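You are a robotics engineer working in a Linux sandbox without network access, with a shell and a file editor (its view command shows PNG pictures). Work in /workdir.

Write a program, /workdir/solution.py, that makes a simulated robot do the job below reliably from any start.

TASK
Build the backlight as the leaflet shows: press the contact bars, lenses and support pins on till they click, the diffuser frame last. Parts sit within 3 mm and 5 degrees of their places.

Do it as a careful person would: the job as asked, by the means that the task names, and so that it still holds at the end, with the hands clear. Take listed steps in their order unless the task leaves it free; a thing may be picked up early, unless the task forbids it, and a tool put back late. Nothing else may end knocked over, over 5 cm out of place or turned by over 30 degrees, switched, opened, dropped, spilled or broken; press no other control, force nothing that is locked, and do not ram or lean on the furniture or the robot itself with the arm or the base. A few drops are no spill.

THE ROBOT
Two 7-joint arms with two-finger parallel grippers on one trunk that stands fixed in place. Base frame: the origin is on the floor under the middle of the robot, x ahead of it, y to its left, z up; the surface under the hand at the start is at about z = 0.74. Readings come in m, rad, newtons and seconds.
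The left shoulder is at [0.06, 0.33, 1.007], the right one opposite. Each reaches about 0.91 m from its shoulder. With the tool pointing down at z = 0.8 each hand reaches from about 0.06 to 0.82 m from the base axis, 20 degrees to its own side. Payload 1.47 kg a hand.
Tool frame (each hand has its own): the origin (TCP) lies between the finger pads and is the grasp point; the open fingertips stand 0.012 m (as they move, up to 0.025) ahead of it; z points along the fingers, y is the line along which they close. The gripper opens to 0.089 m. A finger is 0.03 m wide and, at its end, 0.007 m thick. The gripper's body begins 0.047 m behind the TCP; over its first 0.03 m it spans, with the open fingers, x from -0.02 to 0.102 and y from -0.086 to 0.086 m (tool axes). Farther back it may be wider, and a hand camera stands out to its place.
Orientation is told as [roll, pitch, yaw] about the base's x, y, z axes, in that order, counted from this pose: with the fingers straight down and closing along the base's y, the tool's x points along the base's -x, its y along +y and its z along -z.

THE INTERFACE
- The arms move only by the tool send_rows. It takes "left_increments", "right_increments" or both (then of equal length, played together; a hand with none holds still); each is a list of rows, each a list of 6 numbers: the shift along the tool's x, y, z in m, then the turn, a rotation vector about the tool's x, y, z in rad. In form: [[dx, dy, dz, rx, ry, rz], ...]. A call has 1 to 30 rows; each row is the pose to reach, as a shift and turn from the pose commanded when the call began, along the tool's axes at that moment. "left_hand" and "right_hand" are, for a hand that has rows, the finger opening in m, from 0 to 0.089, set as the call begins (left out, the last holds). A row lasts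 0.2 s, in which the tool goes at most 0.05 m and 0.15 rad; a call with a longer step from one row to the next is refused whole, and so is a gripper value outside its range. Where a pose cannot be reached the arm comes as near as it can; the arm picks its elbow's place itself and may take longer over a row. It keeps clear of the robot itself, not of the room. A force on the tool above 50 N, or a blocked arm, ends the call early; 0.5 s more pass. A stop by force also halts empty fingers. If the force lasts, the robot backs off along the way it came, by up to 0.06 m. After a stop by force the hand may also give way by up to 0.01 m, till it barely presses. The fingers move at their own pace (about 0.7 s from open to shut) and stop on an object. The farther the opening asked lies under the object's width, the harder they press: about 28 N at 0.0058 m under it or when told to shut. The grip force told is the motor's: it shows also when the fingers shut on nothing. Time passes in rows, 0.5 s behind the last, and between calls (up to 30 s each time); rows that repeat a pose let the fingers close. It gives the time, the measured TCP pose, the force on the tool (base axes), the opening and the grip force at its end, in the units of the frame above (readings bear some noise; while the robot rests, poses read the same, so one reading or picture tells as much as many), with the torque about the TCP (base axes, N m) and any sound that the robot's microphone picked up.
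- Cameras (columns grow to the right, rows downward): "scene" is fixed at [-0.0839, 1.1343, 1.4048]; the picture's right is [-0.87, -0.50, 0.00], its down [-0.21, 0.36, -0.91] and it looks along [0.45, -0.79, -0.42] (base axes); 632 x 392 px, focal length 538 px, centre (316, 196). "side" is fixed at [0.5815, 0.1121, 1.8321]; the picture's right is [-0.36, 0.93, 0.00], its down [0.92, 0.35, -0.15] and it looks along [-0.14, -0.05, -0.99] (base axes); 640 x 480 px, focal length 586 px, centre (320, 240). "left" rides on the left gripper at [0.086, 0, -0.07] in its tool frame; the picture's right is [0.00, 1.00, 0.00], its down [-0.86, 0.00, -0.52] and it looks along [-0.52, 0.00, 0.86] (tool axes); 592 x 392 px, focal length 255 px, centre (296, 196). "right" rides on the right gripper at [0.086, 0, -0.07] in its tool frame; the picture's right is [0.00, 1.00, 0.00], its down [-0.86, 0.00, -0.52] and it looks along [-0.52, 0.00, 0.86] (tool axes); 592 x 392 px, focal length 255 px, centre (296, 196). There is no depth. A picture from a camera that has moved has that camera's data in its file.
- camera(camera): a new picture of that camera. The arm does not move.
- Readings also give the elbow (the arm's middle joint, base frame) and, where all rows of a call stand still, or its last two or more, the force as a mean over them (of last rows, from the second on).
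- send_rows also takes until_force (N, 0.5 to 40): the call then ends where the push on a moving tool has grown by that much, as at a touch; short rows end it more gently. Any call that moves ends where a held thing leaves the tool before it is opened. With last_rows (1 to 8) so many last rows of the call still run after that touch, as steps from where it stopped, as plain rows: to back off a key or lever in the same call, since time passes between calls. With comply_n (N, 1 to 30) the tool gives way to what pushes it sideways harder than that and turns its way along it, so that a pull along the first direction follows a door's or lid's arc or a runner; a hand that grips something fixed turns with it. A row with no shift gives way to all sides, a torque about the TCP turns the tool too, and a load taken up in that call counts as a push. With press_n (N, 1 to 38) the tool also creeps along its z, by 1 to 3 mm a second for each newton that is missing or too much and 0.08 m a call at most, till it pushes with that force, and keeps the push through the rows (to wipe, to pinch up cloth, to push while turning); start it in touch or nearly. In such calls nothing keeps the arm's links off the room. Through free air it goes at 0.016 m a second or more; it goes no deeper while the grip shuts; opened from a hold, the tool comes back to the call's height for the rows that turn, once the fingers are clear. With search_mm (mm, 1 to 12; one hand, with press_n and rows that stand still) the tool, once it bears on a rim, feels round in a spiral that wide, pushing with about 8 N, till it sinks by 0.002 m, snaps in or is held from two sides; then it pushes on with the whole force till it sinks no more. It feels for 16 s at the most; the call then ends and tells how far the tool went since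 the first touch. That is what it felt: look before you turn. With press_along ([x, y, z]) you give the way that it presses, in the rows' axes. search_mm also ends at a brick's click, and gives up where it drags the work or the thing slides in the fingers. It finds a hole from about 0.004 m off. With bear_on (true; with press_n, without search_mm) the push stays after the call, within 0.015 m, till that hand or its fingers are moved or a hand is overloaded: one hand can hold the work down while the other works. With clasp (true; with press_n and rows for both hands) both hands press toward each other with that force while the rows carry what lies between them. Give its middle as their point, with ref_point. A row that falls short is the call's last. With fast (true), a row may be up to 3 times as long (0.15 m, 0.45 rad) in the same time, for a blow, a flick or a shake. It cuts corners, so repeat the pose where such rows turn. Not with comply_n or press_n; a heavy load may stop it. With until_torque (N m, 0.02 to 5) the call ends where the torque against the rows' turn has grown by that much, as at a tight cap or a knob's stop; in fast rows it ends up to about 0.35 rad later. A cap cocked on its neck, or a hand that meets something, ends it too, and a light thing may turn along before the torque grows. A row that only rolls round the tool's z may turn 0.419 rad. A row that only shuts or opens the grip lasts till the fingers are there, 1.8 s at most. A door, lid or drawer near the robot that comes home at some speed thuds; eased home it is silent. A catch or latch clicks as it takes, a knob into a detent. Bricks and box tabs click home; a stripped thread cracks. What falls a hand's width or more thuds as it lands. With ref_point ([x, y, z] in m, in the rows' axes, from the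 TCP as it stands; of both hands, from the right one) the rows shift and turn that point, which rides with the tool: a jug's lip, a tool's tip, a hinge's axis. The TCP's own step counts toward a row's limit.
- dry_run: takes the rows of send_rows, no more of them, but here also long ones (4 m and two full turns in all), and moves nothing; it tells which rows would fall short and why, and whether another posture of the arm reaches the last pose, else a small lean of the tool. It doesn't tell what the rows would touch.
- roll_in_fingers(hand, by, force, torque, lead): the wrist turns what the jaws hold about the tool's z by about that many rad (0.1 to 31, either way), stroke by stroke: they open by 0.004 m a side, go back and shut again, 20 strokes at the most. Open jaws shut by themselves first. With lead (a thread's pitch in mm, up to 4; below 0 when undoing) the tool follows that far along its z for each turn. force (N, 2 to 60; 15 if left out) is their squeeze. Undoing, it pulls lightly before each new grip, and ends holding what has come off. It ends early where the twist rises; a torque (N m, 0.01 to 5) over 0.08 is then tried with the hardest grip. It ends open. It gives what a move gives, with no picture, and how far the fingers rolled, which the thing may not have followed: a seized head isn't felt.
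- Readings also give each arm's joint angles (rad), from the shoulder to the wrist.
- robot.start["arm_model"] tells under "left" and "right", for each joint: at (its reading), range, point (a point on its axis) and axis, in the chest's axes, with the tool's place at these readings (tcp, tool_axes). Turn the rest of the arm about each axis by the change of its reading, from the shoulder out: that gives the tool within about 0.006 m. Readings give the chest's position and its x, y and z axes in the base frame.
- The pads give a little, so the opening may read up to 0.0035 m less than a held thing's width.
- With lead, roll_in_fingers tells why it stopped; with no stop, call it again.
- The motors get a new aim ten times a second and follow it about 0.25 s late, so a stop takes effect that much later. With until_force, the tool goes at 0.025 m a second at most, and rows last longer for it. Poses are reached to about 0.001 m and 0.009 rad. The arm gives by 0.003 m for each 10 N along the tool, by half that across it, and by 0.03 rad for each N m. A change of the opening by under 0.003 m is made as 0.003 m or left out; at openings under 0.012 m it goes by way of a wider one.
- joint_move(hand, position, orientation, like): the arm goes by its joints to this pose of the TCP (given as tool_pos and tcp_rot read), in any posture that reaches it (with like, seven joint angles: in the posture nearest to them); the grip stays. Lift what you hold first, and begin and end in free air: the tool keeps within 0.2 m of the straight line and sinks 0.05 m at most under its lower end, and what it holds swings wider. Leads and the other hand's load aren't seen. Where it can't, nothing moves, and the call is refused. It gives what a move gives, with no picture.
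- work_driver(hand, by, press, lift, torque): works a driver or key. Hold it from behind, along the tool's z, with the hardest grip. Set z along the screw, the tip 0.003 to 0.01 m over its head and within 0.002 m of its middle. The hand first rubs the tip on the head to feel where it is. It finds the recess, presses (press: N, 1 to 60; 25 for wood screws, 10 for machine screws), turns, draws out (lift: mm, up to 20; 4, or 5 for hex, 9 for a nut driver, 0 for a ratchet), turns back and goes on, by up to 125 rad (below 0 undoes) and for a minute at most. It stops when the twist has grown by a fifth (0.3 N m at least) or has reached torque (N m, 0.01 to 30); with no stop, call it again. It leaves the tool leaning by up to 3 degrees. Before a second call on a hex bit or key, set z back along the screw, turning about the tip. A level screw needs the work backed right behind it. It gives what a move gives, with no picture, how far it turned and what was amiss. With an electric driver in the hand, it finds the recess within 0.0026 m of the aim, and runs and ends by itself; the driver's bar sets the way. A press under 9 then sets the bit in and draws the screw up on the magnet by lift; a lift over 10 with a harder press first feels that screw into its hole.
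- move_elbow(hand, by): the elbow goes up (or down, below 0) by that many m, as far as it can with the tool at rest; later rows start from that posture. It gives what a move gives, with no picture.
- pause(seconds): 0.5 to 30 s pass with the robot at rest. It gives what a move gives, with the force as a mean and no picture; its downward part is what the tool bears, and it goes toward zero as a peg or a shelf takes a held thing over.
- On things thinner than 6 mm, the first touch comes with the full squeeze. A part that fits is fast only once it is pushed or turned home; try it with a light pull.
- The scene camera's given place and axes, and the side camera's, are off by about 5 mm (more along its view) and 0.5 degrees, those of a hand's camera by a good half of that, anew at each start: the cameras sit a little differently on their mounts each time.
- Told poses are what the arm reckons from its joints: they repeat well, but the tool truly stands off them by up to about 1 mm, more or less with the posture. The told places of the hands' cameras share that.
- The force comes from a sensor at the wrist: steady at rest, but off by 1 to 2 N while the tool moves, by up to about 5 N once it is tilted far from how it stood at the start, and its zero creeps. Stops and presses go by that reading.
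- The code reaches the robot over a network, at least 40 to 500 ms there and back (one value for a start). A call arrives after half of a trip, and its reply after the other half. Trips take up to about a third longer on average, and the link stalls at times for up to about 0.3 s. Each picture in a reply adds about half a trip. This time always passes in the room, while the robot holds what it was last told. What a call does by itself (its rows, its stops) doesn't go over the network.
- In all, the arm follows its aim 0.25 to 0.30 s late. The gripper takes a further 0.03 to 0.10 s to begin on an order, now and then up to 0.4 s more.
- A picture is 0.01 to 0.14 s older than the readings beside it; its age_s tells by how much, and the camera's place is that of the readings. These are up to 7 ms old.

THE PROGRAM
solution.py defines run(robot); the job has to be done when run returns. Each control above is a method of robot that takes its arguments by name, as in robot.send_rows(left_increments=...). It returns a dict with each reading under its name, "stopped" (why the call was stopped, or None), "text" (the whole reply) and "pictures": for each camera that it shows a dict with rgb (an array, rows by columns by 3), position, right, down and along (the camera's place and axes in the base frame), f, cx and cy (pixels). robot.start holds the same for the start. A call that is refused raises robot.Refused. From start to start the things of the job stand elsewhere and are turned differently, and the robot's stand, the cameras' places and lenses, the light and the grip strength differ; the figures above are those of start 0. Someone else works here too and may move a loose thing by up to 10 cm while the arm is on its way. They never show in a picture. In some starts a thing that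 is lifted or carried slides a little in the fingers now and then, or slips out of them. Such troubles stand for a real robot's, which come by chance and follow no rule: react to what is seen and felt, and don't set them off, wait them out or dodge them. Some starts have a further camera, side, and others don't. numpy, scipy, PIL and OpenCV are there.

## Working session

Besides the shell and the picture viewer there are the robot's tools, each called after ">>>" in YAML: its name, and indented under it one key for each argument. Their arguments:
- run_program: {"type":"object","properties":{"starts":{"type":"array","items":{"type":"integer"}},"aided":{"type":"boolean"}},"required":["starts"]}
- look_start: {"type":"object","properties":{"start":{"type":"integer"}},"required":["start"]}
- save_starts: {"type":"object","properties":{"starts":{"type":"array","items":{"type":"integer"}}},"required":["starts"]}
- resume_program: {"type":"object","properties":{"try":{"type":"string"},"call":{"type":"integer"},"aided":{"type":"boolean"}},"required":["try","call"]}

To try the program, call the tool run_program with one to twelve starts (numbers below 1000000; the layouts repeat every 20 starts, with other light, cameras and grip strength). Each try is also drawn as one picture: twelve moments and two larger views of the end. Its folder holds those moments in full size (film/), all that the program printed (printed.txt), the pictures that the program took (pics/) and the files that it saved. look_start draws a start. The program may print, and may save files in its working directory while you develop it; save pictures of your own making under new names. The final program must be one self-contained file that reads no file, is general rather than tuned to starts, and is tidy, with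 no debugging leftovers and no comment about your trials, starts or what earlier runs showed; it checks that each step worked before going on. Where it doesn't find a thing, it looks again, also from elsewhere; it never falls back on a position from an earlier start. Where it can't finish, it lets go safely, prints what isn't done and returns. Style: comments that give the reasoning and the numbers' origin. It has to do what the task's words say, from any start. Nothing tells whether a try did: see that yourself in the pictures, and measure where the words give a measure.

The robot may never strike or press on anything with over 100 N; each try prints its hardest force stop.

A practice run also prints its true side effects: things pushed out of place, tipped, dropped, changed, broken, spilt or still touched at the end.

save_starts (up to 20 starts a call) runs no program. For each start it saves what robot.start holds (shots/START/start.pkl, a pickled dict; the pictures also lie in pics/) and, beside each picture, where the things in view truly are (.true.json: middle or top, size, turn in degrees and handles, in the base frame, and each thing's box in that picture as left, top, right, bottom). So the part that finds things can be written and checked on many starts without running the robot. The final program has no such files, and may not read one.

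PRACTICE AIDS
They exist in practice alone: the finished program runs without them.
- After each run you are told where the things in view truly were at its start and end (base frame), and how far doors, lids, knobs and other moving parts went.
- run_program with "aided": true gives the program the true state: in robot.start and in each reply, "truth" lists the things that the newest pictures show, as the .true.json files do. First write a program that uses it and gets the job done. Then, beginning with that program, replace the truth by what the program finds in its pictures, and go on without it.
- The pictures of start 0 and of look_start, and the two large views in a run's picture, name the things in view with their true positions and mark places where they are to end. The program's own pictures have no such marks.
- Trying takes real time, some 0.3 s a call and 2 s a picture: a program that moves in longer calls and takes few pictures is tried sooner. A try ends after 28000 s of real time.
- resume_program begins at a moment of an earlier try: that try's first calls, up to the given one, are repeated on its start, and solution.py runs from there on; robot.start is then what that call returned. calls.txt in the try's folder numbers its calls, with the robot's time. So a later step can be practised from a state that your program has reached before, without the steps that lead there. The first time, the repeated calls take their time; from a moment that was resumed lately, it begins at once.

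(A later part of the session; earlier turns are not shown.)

```bash
cd /workdir; cat parts/00_head*; cat parts/60_plans*
```

```text
"""Builds the backlight of the leaflet: LED strips, contact bars, lenses, pins, frame.

Every place comes from the hand cameras: a model of a thing's edges is fitted to the pictures.
The pan and the strips first serve as a target to calibrate those cameras. For each seat the
program then finds a loose part, looks at it closely, plans a grip that clears everything
near, measures how the part sits in the fingers, lowers it by touch and presses till it
clicks. A part that lies on its side or back is first stood up on a free patch of the board.

Lengths are metres, but the sizes in the shapes are millimetres. These sizes were measured on
the parts in calibrated pictures; those of the hand are from the robot's description.
"""
import heapq
import itertools
import re
from collections import Counter, deque
from types import SimpleNamespace

import cv2
import numpy as np
from scipy.spatial import ConvexHull
from scipy.spatial.transform import Rotation


# ---------------------------------------------------------------- planning

# Height over a grip from which the hand looks once more and comes straight down.
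HOVER = 0.04
# Let go at up to this tilt, a part drops onto its underside: its centre of mass is well inside
# the rim, which it passes at 54 degrees for a pin and 65 for a lens.
RIGHTS_ITSELF = {PIN: np.radians(35), LENS: np.radians(55)}
# Two hands that hold a bar this far (mm) from its middle have 16 mm between their bodies.
HALF_EACH = 28
# A part is dragged with one finger; this far open, the other one is outside the pan's wall.
DRAG_OPENING = 0.03


def cheapest(options, *stages):
    """Best-first search. Options are pairs of a cost and a plan; each stage turns a plan into
    such pairs of an added cost and a fuller plan. Yields the finished plans, cheapest first."""
    order, heap = itertools.count(), []

    def push(base, depth, pairs):
        for cost, plan in pairs:
            if cost < np.inf:
                heapq.heappush(heap, (base + cost, next(order), depth, plan))

    push(0, 0, options)
    while heap:
        cost, _, depth, plan = heapq.heappop(heap)
        if depth == len(stages):
            yield plan
        else:
            push(cost, depth + 1, stages[depth](plan))


def extended(plan, **more):
    return SimpleNamespace(**{**vars(plan), **more})


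def crowding(obstacles, tool, opening):
    """Cost of how near the hand comes to things. The fingertips are meant to be 1 mm over the
    floor, so they are tested 3 mm higher, where only what stands beside them is nearer than 4."""
    hand = hand_boxes(opening)
    fingers = obstacles.room(shifted(tool, 3 * MM * UP), hand[FINGERS], 4 * MM) / MM
    body = obstacles.room(tool, hand[BODY], 12 * MM) / MM if fingers > 1 else 0
    return (4 - fingers) ** 2 + 0.3 * (12 - body) if body > 2.5 else np.inf


def in_view(tool, opening, points, obstacles):
    """Which points a hand camera would show with the tool at this pose."""
    camera = tool @ CAMERA
    local = carry(inverse(camera), points)
    # The picture reaches 1.16 and 0.77 to the sides of the camera's axis; its rim doesn't count.
    shown = (np.abs(local[:, :2]) < local[:, 2:] * [1.05, 0.68]).all(1)
    for cover in (Boxes([(tool, hand_boxes(opening, grow=3)[IN_SIGHT])]), obstacles):
        if shown.any():
            shown[shown] = ~cover.hide(camera[:3, 3], points[shown])
    return shown


class Planner:
    """Chooses where to look from, how to grip a part and where to let it go."""

    def __init__(self, scene, arms):
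        self.scene, self.arms = scene, arms

    def obstacles(self, but=None):
        return Boxes(self.scene.solids(but) + [(self.scene.pan.frame, ROOM)])

    def effort(self, arm, tool):
        """Cost of getting there: a second or so for each unit."""
        change = 2 * (distance(arm.aim, arm.rest) < 0.01)
        return arm.strain(tool) + change + 2 * distance(arm.aim, tool) + 0.3 * abs(arm.wind(tool) - arm.wind(arm.aim))

    def yaws(self, count):
        return heading(self.scene.pan.frame[:3, 0]) + np.arange(count) * 2 * np.pi / count

    # Where to look from

    def vantages(self, arms, target, reach, earlier=(), but=None, side=None):
        """Poses that show `target` from about `reach` away, if possible along a line 40 degrees
        off those of the earlier views, and so that faces with the normal +-`side` show."""
        obstacles = self.obstacles(but)
        probes = target + np.vstack([spokes(6) * 0.011 + 4 * MM * UP])

        def options():
            for arm, yaw, lean, far in itertools.product(arms, self.yaws(16), (0, 0.28, 0.55), (1, 1.25, 1.6)):
                camera = pose(axes=attitude(yaw, lean)) @ CAMERA
                tool = pose(target - far * reach * camera[:3, 2] - camera[:3, 3], attitude(yaw, lean))
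                tool = arm.pulled_in(tool, 0.615)
                line = target - carry(tool, CAMERA[:3, 3])
                alike = sum(max(0, 0.7 - angle_between(line, target - view.eye)) for view in earlier)
                flat = max(0, angle_between(line, -UP) - 0.6)
                edge_on = 0 if side is None else max(0, 0.45 - abs(unit(line) @ side))
                cost = (self.effort(arm, tool) + 6 * (np.linalg.norm(line) / reach - 1) + 2 * lean
                        + 12 * (alike + flat + 2 * edge_on))
                yield cost, SimpleNamespace(arm=arm, tool=tool)

        def clear(plan):
            if obstacles.room(plan.tool, hand_boxes(WIDE_OPEN), 0.02) >= 0.02:
                shown = in_view(plan.tool, WIDE_OPEN, probes, obstacles).mean()
                yield (10 * (1 - shown) if shown >= 0.5 else np.inf), plan

        return cheapest(options(), clear)

    def lookouts(self, spots, worth, earlier):
        """Poses that show the most worth of the given spots from near enough."""
        obstacles = self.obstacles()
        cover = Boxes(self.scene.fixed())
        places = grid(np.arange(-260, 221, 60), np.arange(-450, 481, 70), [0])

        def options():
            for x, y, _ in places:
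                eye = self.scene.at(x, y, 235)
                near = np.linalg.norm(spots - eye, axis=1) < SIGHT
                if worth[near].sum() < 1 or any(np.linalg.norm(eye - other) < 0.03 for other in earlier):
                    continue
                for arm, yaw in itertools.product(self.arms, self.yaws(8)):
                    tool = pose(eye - attitude(yaw) @ CAMERA[:3, 3], attitude(yaw))
                    # The gain is first taken to be all that is near, and corrected when it matters.
                    yield (self.effort(arm, tool) - 8 * np.log(worth[near].sum()),
                           SimpleNamespace(arm=arm, tool=tool, near=near))

        def gain(plan):
            if obstacles.room(plan.tool, hand_boxes(WIDE_OPEN), 0.02) >= 0.02:
                shown = worth[plan.near][in_view(plan.tool, WIDE_OPEN, spots[plan.near], cover)].sum()
                yield (8 * np.log(worth[plan.near].sum() / shown) if shown >= 1 else np.inf), plan

        return cheapest(options(), gain)

    # How to grip

    def holds(self, part):
        """Ways to have a part between the pads: the heading of the closing line, the part's width
        along it, the line along which the pads bear, how low the fingertips come, and whether
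        the hold is firm enough to do more than move the part aside."""
        shape = part.shape

        def hold(cost, across, width, line, tips, firm=True):
            low = max(part.bottom + tips, self.scene.floor(line[:1])[0] + (0 if shape is STRIP else MM))
            return SimpleNamespace(cost=cost, across=across, width=width, line=line, low=low, firm=firm)

        line = carry(part.frame, np.outer(np.linspace(*shape.wall, 15), UP))
        if not shape.round:
            across, width = np.cross(part.frame[:3, 1], UP), shape.width
            if part.tumbled:
                line = part.middle + np.outer(np.linspace(-1, 1, 15) * (part.middle[2] - part.bottom), UP)
                width = np.ptp(carry(part.frame, shape.corners) @ across)
            # The frame is taken by the bezel of a long side. A bar is pressed home by its middle.
            ys = (0, HALF_EACH, -HALF_EACH) + (52, -52, 80, -80) * (shape is STRIP)
            for x, y in itertools.product((70.2, -70.2) if shape is FRAME else (0,), ys):
                place = line + part.frame[:3, :3] @ [x, y, 0] * MM
                yield hold(abs(y) / 4, heading(across), width, place, shape.tips, firm=shape is not BAR or y == 0)
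        elif abs(part.axis[2]) > np.cos(UPRIGHT):
            for yaw in self.yaws(24)[:12]:
                yield hold(0, yaw, shape.width, line, shape.tips)
        else:
            yield hold(0, heading(part.axis) + np.pi / 2, shape.width, line, shape.tips)
            # By a wall it has to be taken as it comes, at two points that friction can hold.
            corners = carry(part.frame, shape.corners)
            for yaw in self.yaws(24)[:12]:
                closing = turn(yaw * UP)[:, 0]
                reach = corners @ closing
                a, b = corners[reach < reach.min() + 0.3 * MM].mean(0), corners[reach > reach.max() - 0.3 * MM].mean(0)
                askew = angle_between(b - a, closing)
                if askew < 0.55:
                    yield hold(4 + 6 * askew, yaw, np.ptp(reach), np.array([a, b]), 0, firm=False)

    def grips(self, way):
        """Grips for a hold. The part may be up to 13.5 mm off the middle of the pads, to get by a
        wall or to tip it over the fingers' edge, and the hand may lean, which reaches farther."""
        shape, middle, tip = way.part.shape, way.line.mean(0), fingertip(way.width)
        offsets = (0, 4, -4, 7.5, -7.5, 11, -11, 13.5, -13.5) if shape.round else (0,)
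        for side, offset, lean in itertools.product(SIDES, offsets, (0, 6, -6, 12, -12, 20, -20)):
            axes = attitude(way.across + side * np.pi / 2, np.radians(lean))
            # The lower corner of the fingertips comes to the height `low`.
            depth = tip + (middle[2] - way.low - axes[2, 0] * offset * MM - abs(axes[2, 0]) * 15 * MM) / axes[2, 2]
            tool = pose(middle - axes @ [offset * MM, 0, depth], axes)
            # The pads end 1.7 mm before the fingertips; their sides' last 2.5 mm don't count.
            x, _, z = carry(inverse(tool), way.line).T / MM
            inside = np.minimum(12.5 - np.abs(x), tip / MM - 1.7 - z)
            bearing = (1.2 + inside.min() if len(inside) == 2 else
                       np.mean(inside > 0) * np.linalg.norm(way.line[-1] - way.line[0]) / MM)
            if bearing >= 1.2 or (shape is STRIP and not lean):
                cost = abs(lean) / 5 + 0.12 * abs(offset) + 3 * max(0, 2.5 - bearing)
                yield cost, extended(way, grip=tool, lean=np.radians(lean), style=(way.cost, offset, lean))

    def nips(self, way):
        """The fingers are 30 mm wide, and the gap between the pan's wall and a strip 25 mm. Leaning,
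        they get one corner into such a gap, and can just lift a part out with it."""
        top = way.line[:, 2].min() if len(way.line) == 2 else way.line[:, 2].max()
        for side, lean, aside, deep in itertools.product(SIDES, (12, 20, 26, 32, 45, 55, 62, -12, -20, -26),
                                                         (-3, -1, 1, 3), (1.7, 2.7, 4)):
            axes = attitude(way.across + side * np.pi / 2, np.radians(lean))
            corner = np.r_[way.line.mean(0)[:2], top - deep * MM] + aside * MM * np.cross(axes[:, 1], UP)
            tool = pose(corner - axes @ [-np.sign(lean) * 15 * MM, 0, fingertip(way.width)], axes)
            x, _, z = carry(inverse(tool), way.line).T / MM
            inside = np.minimum(15 - np.abs(x), fingertip(way.width) / MM - z)
            bearing = inside.min() if len(inside) == 2 else inside.max()
            if bearing > 0.9:
                yield (abs(lean) / 20 + 6 * max(0, 3 - bearing),
                       extended(way, grip=tool, lean=np.radians(lean), firm=False, style=(way.cost, aside, deep, lean)))

    # Where to let go

    def free_spots(self, obstacles):
        """Four places on the board with room round them, near the rails if possible: both
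        arms reach there."""
        spots = grid([-160, -125], np.arange(-300, 301, 30), [0])
        room = obstacles.gaps(np.array([self.scene.at(x, y, 8) for x, y, _ in spots]))
        crowded = [sum(np.linalg.norm((thing.middle - self.scene.at(x, y))[:2]) < 0.05 for thing in self.scene.loose)
                   for x, y, _ in spots]
        near_rail = np.abs(np.abs(spots[:, 1]) - RAIL_Y) < 35
        order = np.argsort(np.abs(spots[:, 1]) + 1000 * (np.array(crowded) + near_rail + (room < 7 * MM)))
        return [self.scene.at(*spots[k]) for k in order[:4]]

    @staticmethod
    def over(plan, axes, spot):
        """The pose with these axes at which the held part touches the floor at `spot`."""
        part = Thing(plan.part.shape, pose(axes=axes) @ plan.hold)
        return pose(spot - np.r_[part.middle[:2], part.bottom], axes)

    def seatings(self, plan, seat):
        for yaw in self.yaws(24 if seat.shape.round else 2) - self.yaws(1):
            target = self.scene.placed(seat).frame @ pose(axes=turn(yaw * UP))
            yield 0, target @ inverse(plan.hold)

    def standings(self, plan, spots):
        """The hand leans till the part is so near upright that it drops onto its underside.
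        It can lean 60 degrees with the camera up, and 30 with it down."""
        for lean in np.radians([-30, -15, 0, 15, 30, 45, 60]):
            tilt = angle_between(attitude(0, lean) @ plan.hold[:3, 2], UP)
            if tilt < RIGHTS_ITSELF[plan.part.shape]:
                for spot, yaw in itertools.product(spots, self.yaws(12)):
                    yield 4 * tilt + abs(lean), self.over(plan, attitude(yaw, lean), spot)

    def proppings(self, plan):
        """A lens on its back can't be turned far enough in one grip. It is turned by 65 degrees
        and leant against a rail, dome first, its middle 6 mm from it; a push then tips it over."""
        for rail, side, x in itertools.product(SIDES, SIDES, (-155, -130)):
            axes = attitude(self.yaws(1)[0] + side * np.pi / 2, np.radians(65))
            yield (rail == side), self.over(plan, axes, self.scene.at(x, rail * RAIL_Y + side * (3 + 6)))

    def handovers(self, plan):
        """A strip or bar that has tumbled is turned by handing it over. The hands meet over the rails,
        each from its own side, 90 or 180 degrees apart, high enough for the wrists."""
        roll = np.pi / 2 if plan.part.upper @ plan.part.axis < -0.5 else np.pi / 4
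        for x, height, skew, yaw in itertools.product((-140, -90), (0.07, 0.1), (0, 0.5, -0.5), (np.pi, 0)):
            place = self.scene.at(x, 0) * [1, 0, 1] + (height + 0.04 * roll) * UP
            axes = turn(skew * UP) @ turn([-plan.arm.side * roll, 0, 0]) @ attitude(yaw)
            tool = pose(place - axes @ carry(plan.hold, plan.part.shape.boxes[0].mean(0)), axes)
            if (axes @ plan.hold[:3, 2])[2] > -0.1:
                yield abs(skew) + 30 * height + abs(x + 140) / 25, tool

    def reception(self, plan, obstacles):
        """How the other arm takes the free end of a part that is held out: the pose beside it with
        the fingers down, the posture there and the rows from there. None if it can't."""
        arm = next(arm for arm in self.arms if arm is not plan.arm)
        shape, end = plan.part.shape, -np.sign(inverse(plan.hold)[1, 3]) * HALF_EACH * MM
        grips = [plan.release @ plan.hold @ pose((0, end, shape.tips + fingertip(shape.width)), attitude(side * np.pi / 2))
                 for side in SIDES]
        for grip in sorted(grips, key=arm.strain):
            near = grip @ pose(-HOVER * UP)
            beside = pose(near[:3, 3] - 0.08 * unit(grip[:3, 2] * [1, 1, 0]), turn(swing(grip[:3, 2], -UP)) @ grip[:3, :3])
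            rows = arm.between(beside, near, 0.02) + [near]
            for posture in arm.postures(beside, obstacles):
                if (arm.linkage.trace(posture, rows + [grip], obstacles) is not None
                        and min(obstacles.room(row, hand_boxes(WIDE_OPEN), 0.01) for row in rows + [grip]) >= 0.01):
                    return SimpleNamespace(arm=arm, beside=beside, posture=posture, rows=rows, grip=grip)
        return None

    def relays(self, plan, spots):
        """The part is put down as it lies, where either arm can take it in any way. One that
        lies on its side is turned so that the next grip finds the wrist well off its stops."""
        for spot, yaw in itertools.product(spots, self.yaws(12)):
            tool = self.over(plan, attitude(yaw, plan.lean), spot)
            axis, cost = tool[:3, :3] @ plan.hold[:3, 2], 0
            if plan.part.shape.round and abs(axis[2]) < np.cos(UPRIGHT):
                cost = abs(plan.arm.wind(pose(tool[:3, 3], attitude(heading(-axis)))) - 2.5)
            yield cost, tool

    def releases(self, seat, obstacles):
        """The stages of the search that give a grip its release."""
        spots = self.free_spots(obstacles)

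        def purposes(plan):
            part = plan.part
            if not part.tumbled and plan.firm:
                yield 0, extended(plan, purpose="seat", poses=self.seatings(plan, seat))
            elif part.shape.round and plan.firm:
                yield 0, extended(plan, purpose="stand", poses=self.standings(plan, spots))
                if part.shape is LENS and part.tilt > np.pi - UPRIGHT:
                    yield 0, extended(plan, purpose="prop", poses=self.proppings(plan))
            elif part.tumbled and not part.shape.round and abs(inverse(plan.hold)[1, 3]) > 0.02:
                yield 0, extended(plan, purpose="hand over", poses=self.handovers(plan))
            if part.shape not in (STRIP, FRAME):
                yield 18, extended(plan, purpose="relay", poses=self.relays(plan, spots))

        def poses(plan):
            for cost, tool in plan.poses:
                cost += plan.arm.strain(tool) + 0.1 * abs(plan.arm.wind(tool) - plan.arm.wind(plan.grip))
                yield cost, extended(plan, release=tool)

        def room(plan):
            cost = crowding(obstacles, plan.release, plan.width + 6 * MM)
            if plan.purpose == "hand over" and cost < np.inf:
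                plan.reception = self.reception(plan, obstacles)
                cost += 0 if plan.reception else np.inf
            if plan.purpose == "relay" and cost < np.inf:
                lifted = shifted(plan.release @ plan.hold, 6 * MM * UP)
                cost += 0 if obstacles.room(lifted, plan.part.shape.boxes, 5 * MM) >= 5 * MM else np.inf
            yield cost, plan

        return purposes, poses, room

    def ways(self, part, seat):
        """Lists of places that a part may pass on the way to its seat, the safest first. What falls
        into the pan is hard to get out, so a stretch over it counts fivefold. A strip crosses with
        one end over the rim, where it would stay within reach."""
        start, end = carry(inverse(self.scene.pan.frame), part.middle)[:2] / MM, seat.frame[:2, 3] / MM

        def risk(way):
            corners = np.array([start, *way, end])
            over = (np.abs(np.linspace(corners[:-1], corners[1:], 30)) < [75, 125]).all(2).mean(0)
            return np.linalg.norm(np.diff(corners, axis=0), axis=1) @ (1 + 4 * over)

        if part.shape is FRAME or abs(start[0]) < 45 > abs(start[1]) - 75:
            ways = [[]]
        elif part.shape is STRIP:
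            ways = sorted(([(start[0], side * 70), (end[0], side * 70)] for side in SIDES), key=risk) + [[]]
        else:
            # Beside the pan it keeps 16 mm off the wall, and it comes in well between the bars.
            x, y = 86 + part.shape.corners[:, 1].max() / MM, np.clip(end[1], -36, 36)
            ways = [[(side * x, np.clip(start[1], -145, 145)), (side * x, y)] for side in SIDES]
            ways = sorted(ways + [[]], key=risk)
        return [[self.scene.at(*place) for place in way] for way in ways]

    def haven(self, part, obstacles):
        """Where a part is dragged to if no grip gets at it. In the pan the fingers have most room
        level with an LED, and the way there from the pan's end is round the corner."""
        x, y, _ = carry(inverse(self.scene.pan.frame), part.middle) / MM
        if self.scene.in_pan(part.middle):
            if abs(y) > 93 and abs(x) < 50:
                return self.scene.at(np.sign(x) * 55, y)
            return self.scene.at(np.sign(x) * 55 * (abs(x) > 40), np.clip(round(y / LED_PITCH), -1, 1) * LED_PITCH)
        foot = part.spine() * [1, 1, 0] + part.bottom * UP
        shifts = [0.02 * turn(yaw * UP)[:, 0] for yaw in self.yaws(8)]
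        return part.middle + max(shifts, key=lambda shift: (
            np.ptp(self.scene.floor(np.vstack([foot, foot + 1.4 * shift]))) < MM,
            min(obstacles.gaps(foot + shift + 0.02 * UP).min(), obstacles.gaps(foot + shift / 2 + 0.005 * UP).min() * 9)))

    def drags(self, part):
        """Poses at which one fingertip of the hand, open by DRAG_OPENING, bears on top of a part,
        with room for both fingers all the way to its haven."""
        obstacles = self.obstacles(but=part)
        shift = (self.haven(part, obstacles) - part.middle) * [1, 1, 0]
        corners = carry(part.frame, part.shape.corners)
        top = corners[corners[:, 2] > corners[:, 2].max() - MM].mean(0) + LED_HEIGHT * MM * UP * (part.shape is STRIP)

        def options():
            for arm, yaw, side, x, y in itertools.product(self.arms, self.yaws(24), SIDES, (0, 6, -6, 12, -12), (0, 2, -2)):
                axes = attitude(yaw)
                spot = np.array([x * MM, side * (DRAG_OPENING / 2 + (3.5 + y) * MM), fingertip(DRAG_OPENING)])
                tool = pose(top - axes @ spot, axes)
                # The part lags behind, and stays longest under a finger that goes along its width.
                cost = 30 * abs(unit(shift) @ axes[:, 1]) * part.shape.round + x * (unit(shift) @ axes[:, 0]) / -3 + abs(y)
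                yield (cost + abs(x) / 3 + self.effort(arm, tool) + arm.strain(shifted(tool, shift)),
                       SimpleNamespace(arm=arm, tool=shifted(tool, HOVER * UP), touch=tool, shift=shift))

        def room(plan):
            yield max(crowding(obstacles, shifted(plan.touch, k * shift), DRAG_OPENING) for k in np.linspace(0, 1, 5)), plan

        return cheapest(options(), room)

    def transfers(self, part, seat):
        """Plans that take the part to its seat, or a step nearer to it; the best first. A long part
        that rests tilted is planned for as if it lay level, and the grips are tilted with it."""
        obstacles, tried = self.obstacles(but=part), Counter()
        tilt = pivot(part.middle, np.zeros(3) if part.shape.round else swing(UP, part.upper))

        def options():
            for way in self.holds(Thing(part.shape, inverse(tilt) @ part.frame)):
                yield way.cost, self.grips(extended(way, part=part))
                if part.shape.round:
                    yield way.cost + 25, self.nips(extended(way, part=part))

        def hands(plan):
            tool = tilt @ plan.grip
            # The fingers come straight down, or as nearly so as keeps the part between them.
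            down = unit(tool[2, 1] * tool[:3, 1] - UP)
            # They must be able to shut on it, too.
            if obstacles.room(tool, hand_boxes(plan.width)[FINGERS], 0) > -0.5 * MM:
                for arm in self.arms:
                    cost = arm.strain(tool) + arm.strain(shifted(tool, -HOVER * down)) / 10
                    yield (cost + (distance(arm.aim, arm.rest) < 0.01),
                           extended(plan, arm=arm, grip=tool, down=down, hold=inverse(tool) @ part.frame))

        def room(plan):
            above = shifted(plan.grip, -HOVER * plan.down)
            for slack, cost in ((9 * MM, 0), (5 * MM, 3)):
                cost += crowding(obstacles, plan.grip, plan.width + slack)
                if cost < np.inf and part.shape.round:
                    cost += 2 * (not in_view(above, WIDE_OPEN, part.middle[None] + 5 * MM * UP, obstacles)[0])
                yield cost, extended(plan, opening=plan.width + slack)

        def fresh(plan):
            # Grips that differ only in yaw have the same releases, so a few of them will do.
            tried[plan.arm, plan.style] += 1
            yield (0 if tried[plan.arm, plan.style] <= 4 else np.inf), plan

        return cheapest(options(), iter, hands, room, fresh, *self.releases(seat, obstacles))
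```

```bash
cd /workdir; cat parts/70_job*
```

```text
# ---------------------------------------------------------------- the job

# Height over its seat at which a held part is measured; the posts are 13 mm high.
SEAT_HOVER = 0.02
# Height over its seat at which a part that is off its place rests on a post, LED or stud.
PERCH = {STRIP: 9.5 * MM, BAR: 7.5 * MM, LENS: 2.5 * MM, PIN: 5.5 * MM}
# A strip finds its posts from about 1.3 mm off. If it doesn't, it is tried this far (mm, in the
# pan's frame) from where the picture puts it.
NUDGES = [(0, 0), (0, 0)] + [(step * x, step * y) for step in (1.6, 3.2) for x, y in
                             ((0, 1), (0, -1), (1, 0), (-1, 0), (1, 1), (-1, -1), (1, -1), (-1, 1))][:12]


class Job:
    def __init__(self, robot):
        readings = dict(robot.start)
        self.arms = [Arm(robot, readings, name) for name in ("right", "left")]
        self.scene = Scene()
        self.planner = Planner(self.scene, self.arms)
        self.lookouts = deque(maxlen=15)  # where the camera last stood in the search
        self.misses = deque(maxlen=8)  # grips that didn't get their part
        self.done = []  # the seats whose part is known to be home
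        self.pan_lost = False  # whether the pan has to be looked for again

    @property
    def owing(self):
        """How many of the seated parts have yet to click. Only a strip lies on loosely."""
        return sum(seat.shape is not STRIP for seat in self.scene.seated) - sum(arm.clicks for arm in self.arms)

    # Getting about

    def fly(self, arm, goal, opening, postures=None):
        """Takes the empty hand to a pose, while the other one waits out of the way. False if
        it can't get there."""
        obstacles = self.planner.obstacles()
        for posture in postures or arm.postures(goal, obstacles):
            way = arm.flight(goal, posture, obstacles, self.scene.pan.frame[2, 3])
            if way is None:
                continue
            up, across, down = way
            for other in self.arms:
                if other is not arm and not other.held and goal is not arm.rest:
                    self.park(other)
            if up:
                arm.follow(up)
            if arm.swing_to(*across):
                arm.follow(down, opening)
                return True
        return False

    def park(self, arm):
        if distance(arm.aim, arm.rest) > 0.01 and not self.fly(arm, arm.rest, WIDE_OPEN):
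            arm.rise(0.1)
            self.fly(arm, arm.rest, WIDE_OPEN)

    def bring(self, arm, goal, places=()):
        """Takes the held part to a pose."""
        rows = arm.route(arm.aim, goal, self.planner.obstacles(), arm.width, arm.held, places)
        if rows is None:
            raise Setback("there is no free way")
        arm.follow(rows)

    def visit(self, plans, opening=WIDE_OPEN):
        """Goes to the pose of the first plan whose arm gets there, and gives that plan."""
        return next((plan for plan in itertools.islice(plans, 25) if self.fly(plan.arm, plan.tool, opening)), None)

    # Looking

    def get_ready(self):
        """Finds the pan and the leaflet and calibrates both hand cameras."""
        scene = self.scene
        for arm in self.arms[::-1]:
            arm.swing_to(arm.rest, next(arm.postures(arm.rest)))
        first, overview = self.survey()
        scene.find_leaflet([overview])
        views = self.calibrate(first)
        overview.camera = overview.tool @ first.mount
        scene.find_leaflet(views + [overview])
        for arm in self.arms:
            if arm is not first:
                views += self.calibrate(arm)
        scene.begin_search()
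        for view in views:
            scene.take_in(view)

    def survey(self):
        """Looks for the pan from 0.38 m over the table, where a picture takes in the whole bench."""
        for y, arm in itertools.product((0.1, 0.25), self.arms):
            goal = pose((0.34, arm.side * y, 1.06), attitude(arm.side * 0.4))
            if arm.swing_to(goal, next(arm.postures(goal))):
                arm.follow([goal, goal])
                view = arm.look()
                centre_on_fingers([view])
                if self.scene.find_pan(view):
                    return arm, view
                arm.swing_to(arm.rest, next(arm.postures(arm.rest)))
        raise GiveUp("the pan isn't to be seen")

    def calibrate(self, arm):
        """Views from all round tell the camera's error from the pan's place."""
        scene, views = self.scene, []
        while len(views) < 4 and self.visit(self.planner.vantages([arm], scene.at(-60, 0, 25), 0.22, views)):
            views.append(arm.look())
        centre_on_fingers(views)
        settle(scene.pan, views, 0.01, freedom(3, 3, 3, yaw=1), heights=np.arange(-10, 11, 2) * MM)
        for view in views:
            scene.find_long(view, STRIP)
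        targets = [scene.pan] + [thing for thing in scene.loose if thing.shape is STRIP]
        fit([(thing, freedom(3, 3, 3, yaw=1)) for thing in targets], views, [scene.pan.solid],
            mount_freedom=freedom(2, 2, 2, 0.4, 0.4, 0.4), reaches=(5, 4, 3, 2, 2))
        if len(views) < 2 or support(scene.pan, views) < FOUND:
            raise GiveUp(f"the {arm.name} camera can't be calibrated")
        arm.mount = inverse(views[0].tool) @ views[0].camera
        return views

    def look_over(self, around=None):
        """Looks at the most promising part of the bench that hasn't been seen yet."""
        spots, worth = self.scene.unseen(around)
        plan = self.visit(self.planner.lookouts(spots, worth, self.lookouts))
        if plan:
            view = plan.arm.look()
            self.lookouts.append(view.eye)
            self.scene.take_in(view)
        return plan is not None

    def views_of(self, thing, side=None):
        """Close pictures of a thing from two sides, each taken when it is asked for."""
        reach, views = 0.15 if thing.shape.round else 0.28 if thing.shape is FRAME else 0.19, []
        target = thing.middle + (0 if thing.shape.round else 8 * MM) * UP
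        for _ in range(2):
            plan = self.visit(self.planner.vantages(self.arms, target, reach, views, thing, side))
            if plan:
                views.append(plan.arm.look())
                yield views[-1]

    def inspect(self, thing):
        """Looks closely at a thing that was sighted. Gives what is really there, or None."""
        scene = self.scene
        # The copper tells which way a bar on its side is turned.
        tumbled = thing.shape is BAR and (scene.astray or thing.fresh)
        views = list(self.views_of(thing, np.cross(thing.frame[:3, 1], UP) if tumbled else None))
        scene.forget(thing)
        found = scene.confirm(thing, views) if views else None
        for view in views:
            scene.take_in(view)
        scene.sift(views)
        if found is None and thing.score > FOUND + 0.1:
            scene.doubt(thing.middle)
        return found

    def find(self, shape):
        """A loose part of this shape, freshly inspected."""
        scene = self.scene
        # Strips come in front of the pan, lenses and pins to its right, the rest to its left.
        usual = scene.at(-140, 0) if shape is STRIP else scene.at(0, -250) if shape.round else scene.at(-60, 280)
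        for _ in range(3):
            hunches = 0
            for _ in range(50):
                sighted = scene.candidates(shape)
                if not sighted:
                    if self.look_over(usual):
                        continue
                    sighted, hunches = scene.leads(shape), hunches + 1
                    if not sighted or hunches > 10:
                        break
                part = self.inspect(sighted[0])
                if part and part.shape is shape:
                    return part
            scene.begin_search()
            scene.astray = True
        return None

    # Handling

    def choose(self, part, seat):
        """The best plan for a part whose whole way the joints can go. The hand is then over it."""
        obstacles, refusals = self.planner.obstacles(but=part), Counter()
        plans = (plan for plan in self.planner.transfers(part, seat) if refusals[plan.arm] < 8 and not any(
            distance(plan.grip, grip) < 6 * MM and plan.grip[:3, 0] @ grip[:3, 0] > 0.98 for grip in self.misses))
        for plan in itertools.islice(plans, 600):
            arm, above = plan.arm, shifted(plan.grip, -HOVER * plan.down)
            for way, rows, postures in self.courses(plan, seat, [plan.grip, above], list(arm.postures(above, obstacles))):
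                if self.fly(arm, above, plan.opening, postures) and arm.reaches([plan.grip] * 3 + rows + rows[-1:]):
                    return extended(plan, way=way)
                refusals[arm] += 1
        return None

    def courses(self, plan, seat, first_rows, postures):
        """The ways to a plan's release, each with its rows and the postures from which the joints
        can follow them."""
        arm, obstacles = plan.arm, self.planner.obstacles(but=plan.part)
        ways = self.planner.ways(plan.part, seat) if plan.purpose == "seat" else [[]]
        for way in ways if postures else ():
            end, held = shifted(plan.release, SEAT_HOVER * UP), Thing(plan.part.shape, plan.hold)
            onward = arm.route(first_rows[-1], end, obstacles, plan.width, held, way)
            rows = [*first_rows, *(onward or ()), plan.release]
            fitting = [angles for angles in postures if onward and arm.linkage.trace(angles, rows, obstacles) is not None]
            if fitting:
                yield way, rows, fitting

    def drag(self, part):
        """Presses on a part with 4 N and slides it along: the fingers hold it better than the floor does."""
        plan = self.visit(self.planner.drags(part), DRAG_OPENING)
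        if plan:
            arm = plan.arm
            arm.align(shifted(plan.touch, 0.02 * UP))
            if arm.lower(0.02, 3 * MM, force=2) and abs(arm.tool[2, 3] - plan.touch[2, 3]) < 4 * MM:
                rows = arm.between(arm.aim, shifted(arm.aim, plan.shift), step=5 * MM)
                arm.send(rows + rows[-1:] * 2, press_n=4)
                part.frame = shifted(part.frame, (arm.tool - plan.touch)[:3, 3] * [1, 1, 0])
                arm.aim, part.fresh, part.trouble = arm.tool, True, 0
            arm.rise(HOVER)

    def pick(self, plan):
        arm, part, scene = plan.arm, plan.part, self.scene
        # It may have been moved while the arm was on its way.
        if not scene.refit(part, arm.look()):
            scene.forget(part)
            scene.doubt(part.middle)
            raise Setback(f"the {part.shape.name} is no longer where it was")
        grip = part.frame @ inverse(plan.hold)
        grip[2, 3] = plan.grip[2, 3]
        arm.align(shifted(grip, -0.025 * plan.down))
        # Heights from the arm's joints are off by up to 1.5 mm, so a floor that is near is felt for.
        edges = np.array(SIDES) * (plan.opening / 2 + np.array([[0], [7 * MM]]))
        tips = carry(grip, grid(np.linspace(-15, 15, 7) * MM, edges.ravel(), [fingertip(plan.opening)]))
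        spare = (tips[:, 2] - Boxes(scene.solids(but=None if part.shape is FRAME else part)).tops(tips)).min()
        feel = spare < 2.6 * MM
        touched = arm.lower(0.025 + spare * feel, 3 * MM * feel, down=plan.down)
        error = arm.tool[2, 3] - (grip[2, 3] - spare * feel) if touched else 0
        if error > 2.8 * MM:
            arm.rise(HOVER)
            self.misses.append(grip)
            raise Setback(f"the fingers met something {error / MM:.0f} mm too soon")
        if feel and (spare > 0.3 * MM or not touched):
            arm.move(shifted(arm.aim, (spare + (0 if touched else 3 * MM)) * UP))
        arm.grip(0)
        scene.forget(part)
        if not plan.width - (2.5 if plan.firm else 4) * MM < arm.opening < plan.width + 1.5 * MM:
            closed = arm.opening
            arm.grip(plan.opening)
            arm.rise(HOVER)
            self.misses.append(grip)
            scene.remember(Thing(part.shape, part.frame))
            raise Setback(f"the fingers closed to {closed / MM:.1f} mm on the {part.shape.name}")
        # Closing has centred the part between the pads and squared it to them.
        moved = inverse(arm.tool) @ shifted(grip, error * feel * UP) @ plan.hold
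        arm.held = Thing(part.shape, shifted(plan.hold, (moved[:3, 3] - plan.hold[:3, 3]) * [1, 0, 1]))
        arm.width, arm.origin = arm.opening, arm.aim
        arm.rise(HOVER)

    def check_hold(self, arm):
        if arm.opening < arm.width - 3 * MM:
            raise Setback(f"the {arm.held.shape.name} has slipped out")

    def let_go(self, arm):
        """Opens and backs out along the fingers."""
        part = arm.load
        arm.grip(arm.width + 7 * MM)
        arm.held = None
        arm.move(shifted(arm.aim, 0.012 * UP - 0.022 * arm.aim[:3, 2]), step=0.012)
        return part

    def set_down(self, plan):
        """Puts the held part on the board: to stand it up, turn it over or take it anew."""
        arm = plan.arm
        self.bring(arm, shifted(plan.release, SEAT_HOVER * UP))
        self.check_hold(arm)
        arm.align(shifted(plan.release @ plan.hold @ inverse(arm.held.frame), 0.012 * UP), arm.held.middle)
        arm.lower(0.012, 5 * MM, force=2)
        part = self.let_go(arm)
        if plan.purpose == "prop":
            part.frame = shifted(part.frame, self.tip_over(arm, part))
        part.fresh = True
        self.scene.remember(part)

    def tip_over(self, arm, lens):
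        """The shut fingers pass over the rail and push the top of the leaning lens, 17 mm high,
        on over its rim. Gives how far that moves it."""
        toward = unit(lens.axis * [1, 1, 0])
        axes = attitude(heading(-toward))
        start = np.r_[lens.middle[:2], lens.bottom + 13.5 * MM + fingertip(0)] + 0.032 * toward
        if self.fly(arm, pose(start + 0.03 * UP, axes), 0):
            arm.move(pose(start, axes), step=0.012)
            arm.move(pose(start - 0.029 * toward + 2 * MM * UP, axes), step=0.012)
            arm.rise(HOVER)
        return -0.016 * toward

    def hand_over(self, plan, seat):
        """Gives the held part to the other hand, which then has it upright. Gives that hand's plan."""
        giver, taking, shape = plan.arm, plan.reception, plan.part.shape
        taker, opening = taking.arm, shape.width + 16 * MM
        self.bring(giver, shifted(plan.release, SEAT_HOVER * UP))
        giver.align(plan.release @ plan.hold @ inverse(giver.held.frame), giver.held.middle)
        self.check_hold(giver)
        if not self.fly(taker, taking.beside, opening, [taking.posture]):
            raise Setback("the other hand doesn't get there")
        taker.follow(taking.rows)
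        taker.align(taking.grip)
        taker.grip(0)
        taken = abs(taker.opening - shape.width) < 2 * MM
        if taken:
            taker.held = Thing(shape, inverse(taking.grip) @ plan.release @ plan.hold)
            taker.width, taker.origin, giver.held = taker.opening, taking.beside, None
        idle = giver if taken else taker
        idle.grip(opening)
        idle.move(idle.aim @ pose(-0.06 * UP), step=0.015)
        self.park(idle)
        if not taken:
            raise Setback(f"the other hand has missed the {shape.name}")
        taker.follow(taking.rows[::-1] + [taking.beside])
        plan = SimpleNamespace(arm=taker, part=taker.load, hold=taker.held.frame, grip=taker.aim, width=shape.width,
                               lean=0, firm=shape is STRIP)
        for plan in cheapest([(0, plan)], *self.planner.releases(seat, self.planner.obstacles())):
            for way, _, _ in self.courses(plan, seat, [taker.aim], [taker.angles]):
                return extended(plan, way=way)
        raise Setback(f"the {taker.name} arm can't take the {shape.name} any further")

    def aim_at(self, arm, seat):
        """The tool pose that seats the held part, from one picture of both it and the pan. The
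        frame hides the pan, which is why that was measured before the frame was picked up."""
        self.check_hold(arm)
        view, part = arm.look(), arm.load
        if part.shape is not FRAME and not self.scene.track_pan(view, [part.solid]):
            self.pan_lost = True
            raise Setback("the pan isn't where it was")
        if self.scene.fit_held(part, view) > 0.35:
            arm.held.frame = inverse(arm.tool) @ part.frame
        part, target = arm.load, self.scene.placed(seat)
        level = turn(swing(part.axis, target.axis))
        if not part.shape.round:
            spin = heading(target.frame[:3, 1]) - heading(level @ part.frame[:3, 1])
            level = turn(((spin + np.pi / 2) % np.pi - np.pi / 2) * UP) @ level
        goal = pose(target.frame[:3, 3], level @ part.frame[:3, :3]) @ inverse(arm.held.frame)
        if Boxes(self.scene.fixed()).room(shifted(goal, MM * UP), hand_boxes(arm.width)[FINGERS], 0) < 0:
            raise Setback(f"the {part.shape.name} has slid too far up between the fingers")
        return goal

    def touch_seat(self, arm, seat, nudge=(0, 0)):
        """Lowers the held part onto its seat till it is felt; gives how high it then is over it."""
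        goal = shifted(self.aim_at(arm, seat), self.scene.at(*nudge) - self.scene.at(0, 0))
        perch = PERCH[seat.shape]
        arm.align(shifted(goal, (perch + 6 * MM) * UP), arm.held.frame[:3, 3])
        arm.lower(6 * MM, perch + 4 * MM)
        self.check_hold(arm)
        height = arm.tool[2, 3] - goal[2, 3]
        if height > perch + 4 * MM:
            self.scene.astray = True
            raise Setback(f"something lies on the {seat.shape.name}'s seat")
        return height

    def lay_on(self, arm, seat):
        """Puts a strip on its posts. Once it is over their tips, it drops the rest of the way."""
        for nudge in NUDGES:
            height = self.touch_seat(arm, seat, nudge)
            if height < PERCH[STRIP] - 4 * MM:
                return
            arm.move(shifted(arm.aim, (SEAT_HOVER - height) * UP), step=0.01)
        raise Setback("the strip doesn't go on")

    def press_on(self, arm, seat):
        """Presses a bar, lens or pin till it clicks. They take about 20 N; at 28 N they begin
        to slide in the fingers."""
        clicks = arm.clicks
        for _ in range(3):
            perched = self.touch_seat(arm, seat) > PERCH[seat.shape] - 1.5 * MM and seat.shape is not LENS
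            start = arm.tool
            for force, search in [(21, None), (12, 3), (28, None)][int(perched):]:
                # A search that ends far off has found the seat's edge, where a push would pry.
                if arm.clicks <= clicks and np.linalg.norm((arm.tool - start)[:2, 3]) < 4.2 * MM:
                    arm.press(force, search)
            if arm.clicks > clicks:
                return
            arm.rise(SEAT_HOVER)
        raise Setback(f"the {seat.shape.name} doesn't go home")

    def hook_on(self, arm, seat):
        """The frame clears the pan's rim by 1 mm, less than a picture can tell from here. So it is
        tilted till one corner alone dips 4 mm under the rim, 5 mm out from the pan's corner. It
        is felt in against both walls, and then laid level."""
        goal, place = self.aim_at(arm, seat), self.scene.placed(seat).frame
        held_side = np.sign(carry(inverse(place), goal[:3, 3])[0])
        inward = np.array([-place[:3, 1], -held_side * place[:3, 0]])
        corner = carry(inverse(goal), place[:3, 3] - np.array([121, 71]) * MM @ inward)
        # These slopes keep the neighbouring corners 3 mm over the rim.
        tilt = np.cross([0.03, 0.055] @ inward, UP)
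        start = shifted(pivot(carry(goal, corner), tilt) @ goal, 4 * MM * UP - 5 * MM * inward.sum(0))
        arm.align(shifted(start, 0.01 * UP), corner)
        if arm.lower(0.01, 0):
            raise Setback("something is in the frame's way")
        for way in inward:
            if not arm.sink(0, 0.013, 3, way):
                raise Setback("the frame doesn't meet the pan's wall")
            arm.send([shifted(arm.aim, -0.5 * MM * way)] * 2)
        arm.follow([pivot(carry(arm.aim, corner), -share * tilt) @ arm.aim for share in np.linspace(0.2, 1, 5)])
        arm.lower(4 * MM, 4 * MM)
        self.check_hold(arm)

    def take_bearings(self, frame, seat):
        """Measures the pan from where the hand will hold the frame, so that the errors of arm
        and camera are the same for both."""
        for plan in itertools.islice(self.planner.transfers(frame, seat), 4):
            if self.fly(plan.arm, plan.arm.raised(plan.release, plan.release[2, 3] + 0.06), WIDE_OPEN):
                if self.scene.track_pan(plan.arm.look()):
                    return

    def press_home(self, seat):
        """Presses on the middle of a seated part with the shut fingers. The frame clicks only under
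        such a push, which all its catches share."""
        top = DIFFUSER_TOP * MM if seat.shape is FRAME else seat.shape.corners[:, 2].max()
        spot = self.scene.placed(seat).frame[:3, 3] + (top + fingertip(0)) * UP
        plans = [SimpleNamespace(arm=arm, tool=pose(spot + 0.025 * UP, attitude(yaw)))
                 for arm, yaw in itertools.product(self.arms, self.planner.yaws(12))]
        plan = self.visit(cheapest((self.planner.effort(plan.arm, plan.tool), plan) for plan in plans), opening=0)
        if plan is None:
            raise Setback(f"no hand reaches the {seat.shape.name}'s middle")
        plan.arm.lower(0.017, 0.012)
        for force in (25, 34):
            if self.owing > 0:
                plan.arm.press(force)
        plan.arm.rise(HOVER)

    def fill(self, seat):
        """One round of work on a seat: a part is put on it, or made ready for that."""
        scene = self.scene
        part = self.find(seat.shape)
        if part is None:
            raise GiveUp(f"no {seat.shape.name} is to be found")
        if part.shape is FRAME:
            self.take_bearings(part, seat)
        plan = self.choose(part, seat)
        if plan is None:
            part.trouble += 1
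            # What seems to be in the way may have been sighted wrongly.
            places = np.array([part.middle, scene.placed(seat).middle])
            unsure = [other for other in scene.loose if not other.seen and Boxes([other.solid]).gaps(places).min() < 0.07]
            for other in unsure:
                self.inspect(other)
            if not unsure and part.shape is not FRAME:
                self.drag(part)
            raise Setback(f"no grip fits the {part.shape.name} where it lies")
        self.pick(plan)
        if plan.purpose == "hand over":
            plan = self.hand_over(plan, seat)
        if plan.purpose != "seat":
            self.set_down(plan)
            return
        arm = plan.arm
        self.bring(arm, shifted(plan.release, SEAT_HOVER * UP), plan.way)
        {STRIP: self.lay_on, FRAME: self.hook_on}.get(seat.shape, self.press_on)(arm, seat)
        scene.seated.append(seat)
        self.let_go(arm)
        arm.rise(0.03)

    def check_seat(self, seat):
        """A strip is home if it shows at its place, any other part if it has clicked. If one has
        popped out again, they are all pressed anew, the latest first. A strip or frame that isn't
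        home counts as loose again."""
        scene = self.scene
        for other in [seat] if seat.shape is FRAME else scene.seated[::-1]:
            if self.owing > 0 and other.shape is not STRIP:
                self.press_home(other)
        if seat.shape is STRIP:
            home = any(scene.shows_seated(seat, view) for view in self.views_of(scene.placed(seat)))
        elif self.owing > 0 and seat.shape is not FRAME:
            raise GiveUp("a part has popped out and doesn't go home again")
        else:
            home = self.owing <= 0
        if not home:
            scene.seated.remove(seat)
            scene.astray = True
            scene.remember(scene.placed(seat))
            raise Setback(f"the {seat.shape.name} isn't home")
        self.done.append(seat)
        scene.astray = False

    def put_back(self, arm):
        """Sets the held part down where it came from, or failing that, right where it is."""
        try:
            arm.rise(0.02)
            self.bring(arm, shifted(arm.origin, SEAT_HOVER * UP))
        except Setback as setback:
            print(f"Setback: {setback}.")
        arm.lower(0.012, arm.load.bottom - self.scene.floor(arm.load.middle[None])[0], force=2)
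        self.scene.remember(self.let_go(arm))

    def retrieve(self, shape, way):
        """Looks for a part that has fallen near these places: it mustn't stay in the pan unnoticed."""
        scene, known = self.scene, list(self.scene.loose)
        scene.astray, scene.hunches = True, []
        for place in way:
            scene.doubt(place)

        def near(things):
            return [thing for thing in things
                    if thing not in known and np.linalg.norm((way - thing.middle)[:, :2], axis=1).min() < 0.15]

        for turn_number in range(14):
            things = near(scene.candidates(shape)) or near(scene.leads(shape))
            # A strong hunch is worth a close look at once, a weak one when the rest has been seen.
            unsure = not things or things[0].score < FOUND + 0.1
            if unsure and (turn_number < 2 or (scene.worth > 1).sum() > 30) and self.look_over(way.mean(0)):
                continue
            part = self.inspect(things[0]) if things else None
            if part and part.shape is shape:
                part.fresh = True
            if not things or (part and part.shape is shape):
                return

    def recover(self):
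        """After a setback: a part that is still held is put back, and one that is lost is
        looked for. The arm stops late, so that may lie anywhere along the way it came."""
        for arm in self.arms:
            if arm.held and arm.opening < arm.width - 3 * MM:
                shape, way = arm.held.shape, np.linspace(carry(arm.origin, arm.held.middle), arm.load.middle, 5)
                arm.held = None
                arm.rise(0.03)
                self.retrieve(shape, way)
            elif arm.held:
                self.put_back(arm)
        if self.pan_lost:
            for arm in self.arms:
                self.park(arm)
            self.survey()
            self.pan_lost, self.scene.loose = False, []
            self.scene.begin_search()

    def work_on(self, seat):
        self.recover()
        if seat not in self.scene.seated:
            self.fill(seat)
        if seat in self.scene.seated:
            self.check_seat(seat)

    def build(self):
        """Works through the leaflet. A part that has to be turned over takes three rounds, and
        setbacks take more."""
        self.get_ready()
        for seat in SEATS:
            for _ in range(12):
                try:
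                    self.work_on(seat)
                except Setback as setback:
                    print(f"Setback: {setback}.")
                if seat in self.done:
                    break
            else:
                raise GiveUp(f"the {seat.shape.name} can't be fitted")

    def finish(self):
        """Sets down what is still held, takes the hands away and tells how things stand."""
        for arm in self.arms if self.scene.pan else ():
            try:
                if arm.held:
                    self.put_back(arm)
                self.park(arm)
            except Setback as setback:
                print(f"Setback: {setback}.")
        missing = Counter(seat.shape.name for seat in SEATS if seat not in self.done)
        print("Not fitted: " + ", ".join(f"{count} x {name}" for name, count in missing.items()) + "."
              if missing else "The backlight is built.")


class GiveUp(Exception):
    """The job can't be finished."""


def run(robot):
    job = Job(robot)
    try:
        job.build()
    except (GiveUp, Setback) as reason:
        print(f"Stopping: {reason}.")
    finally:
        job.finish()
```

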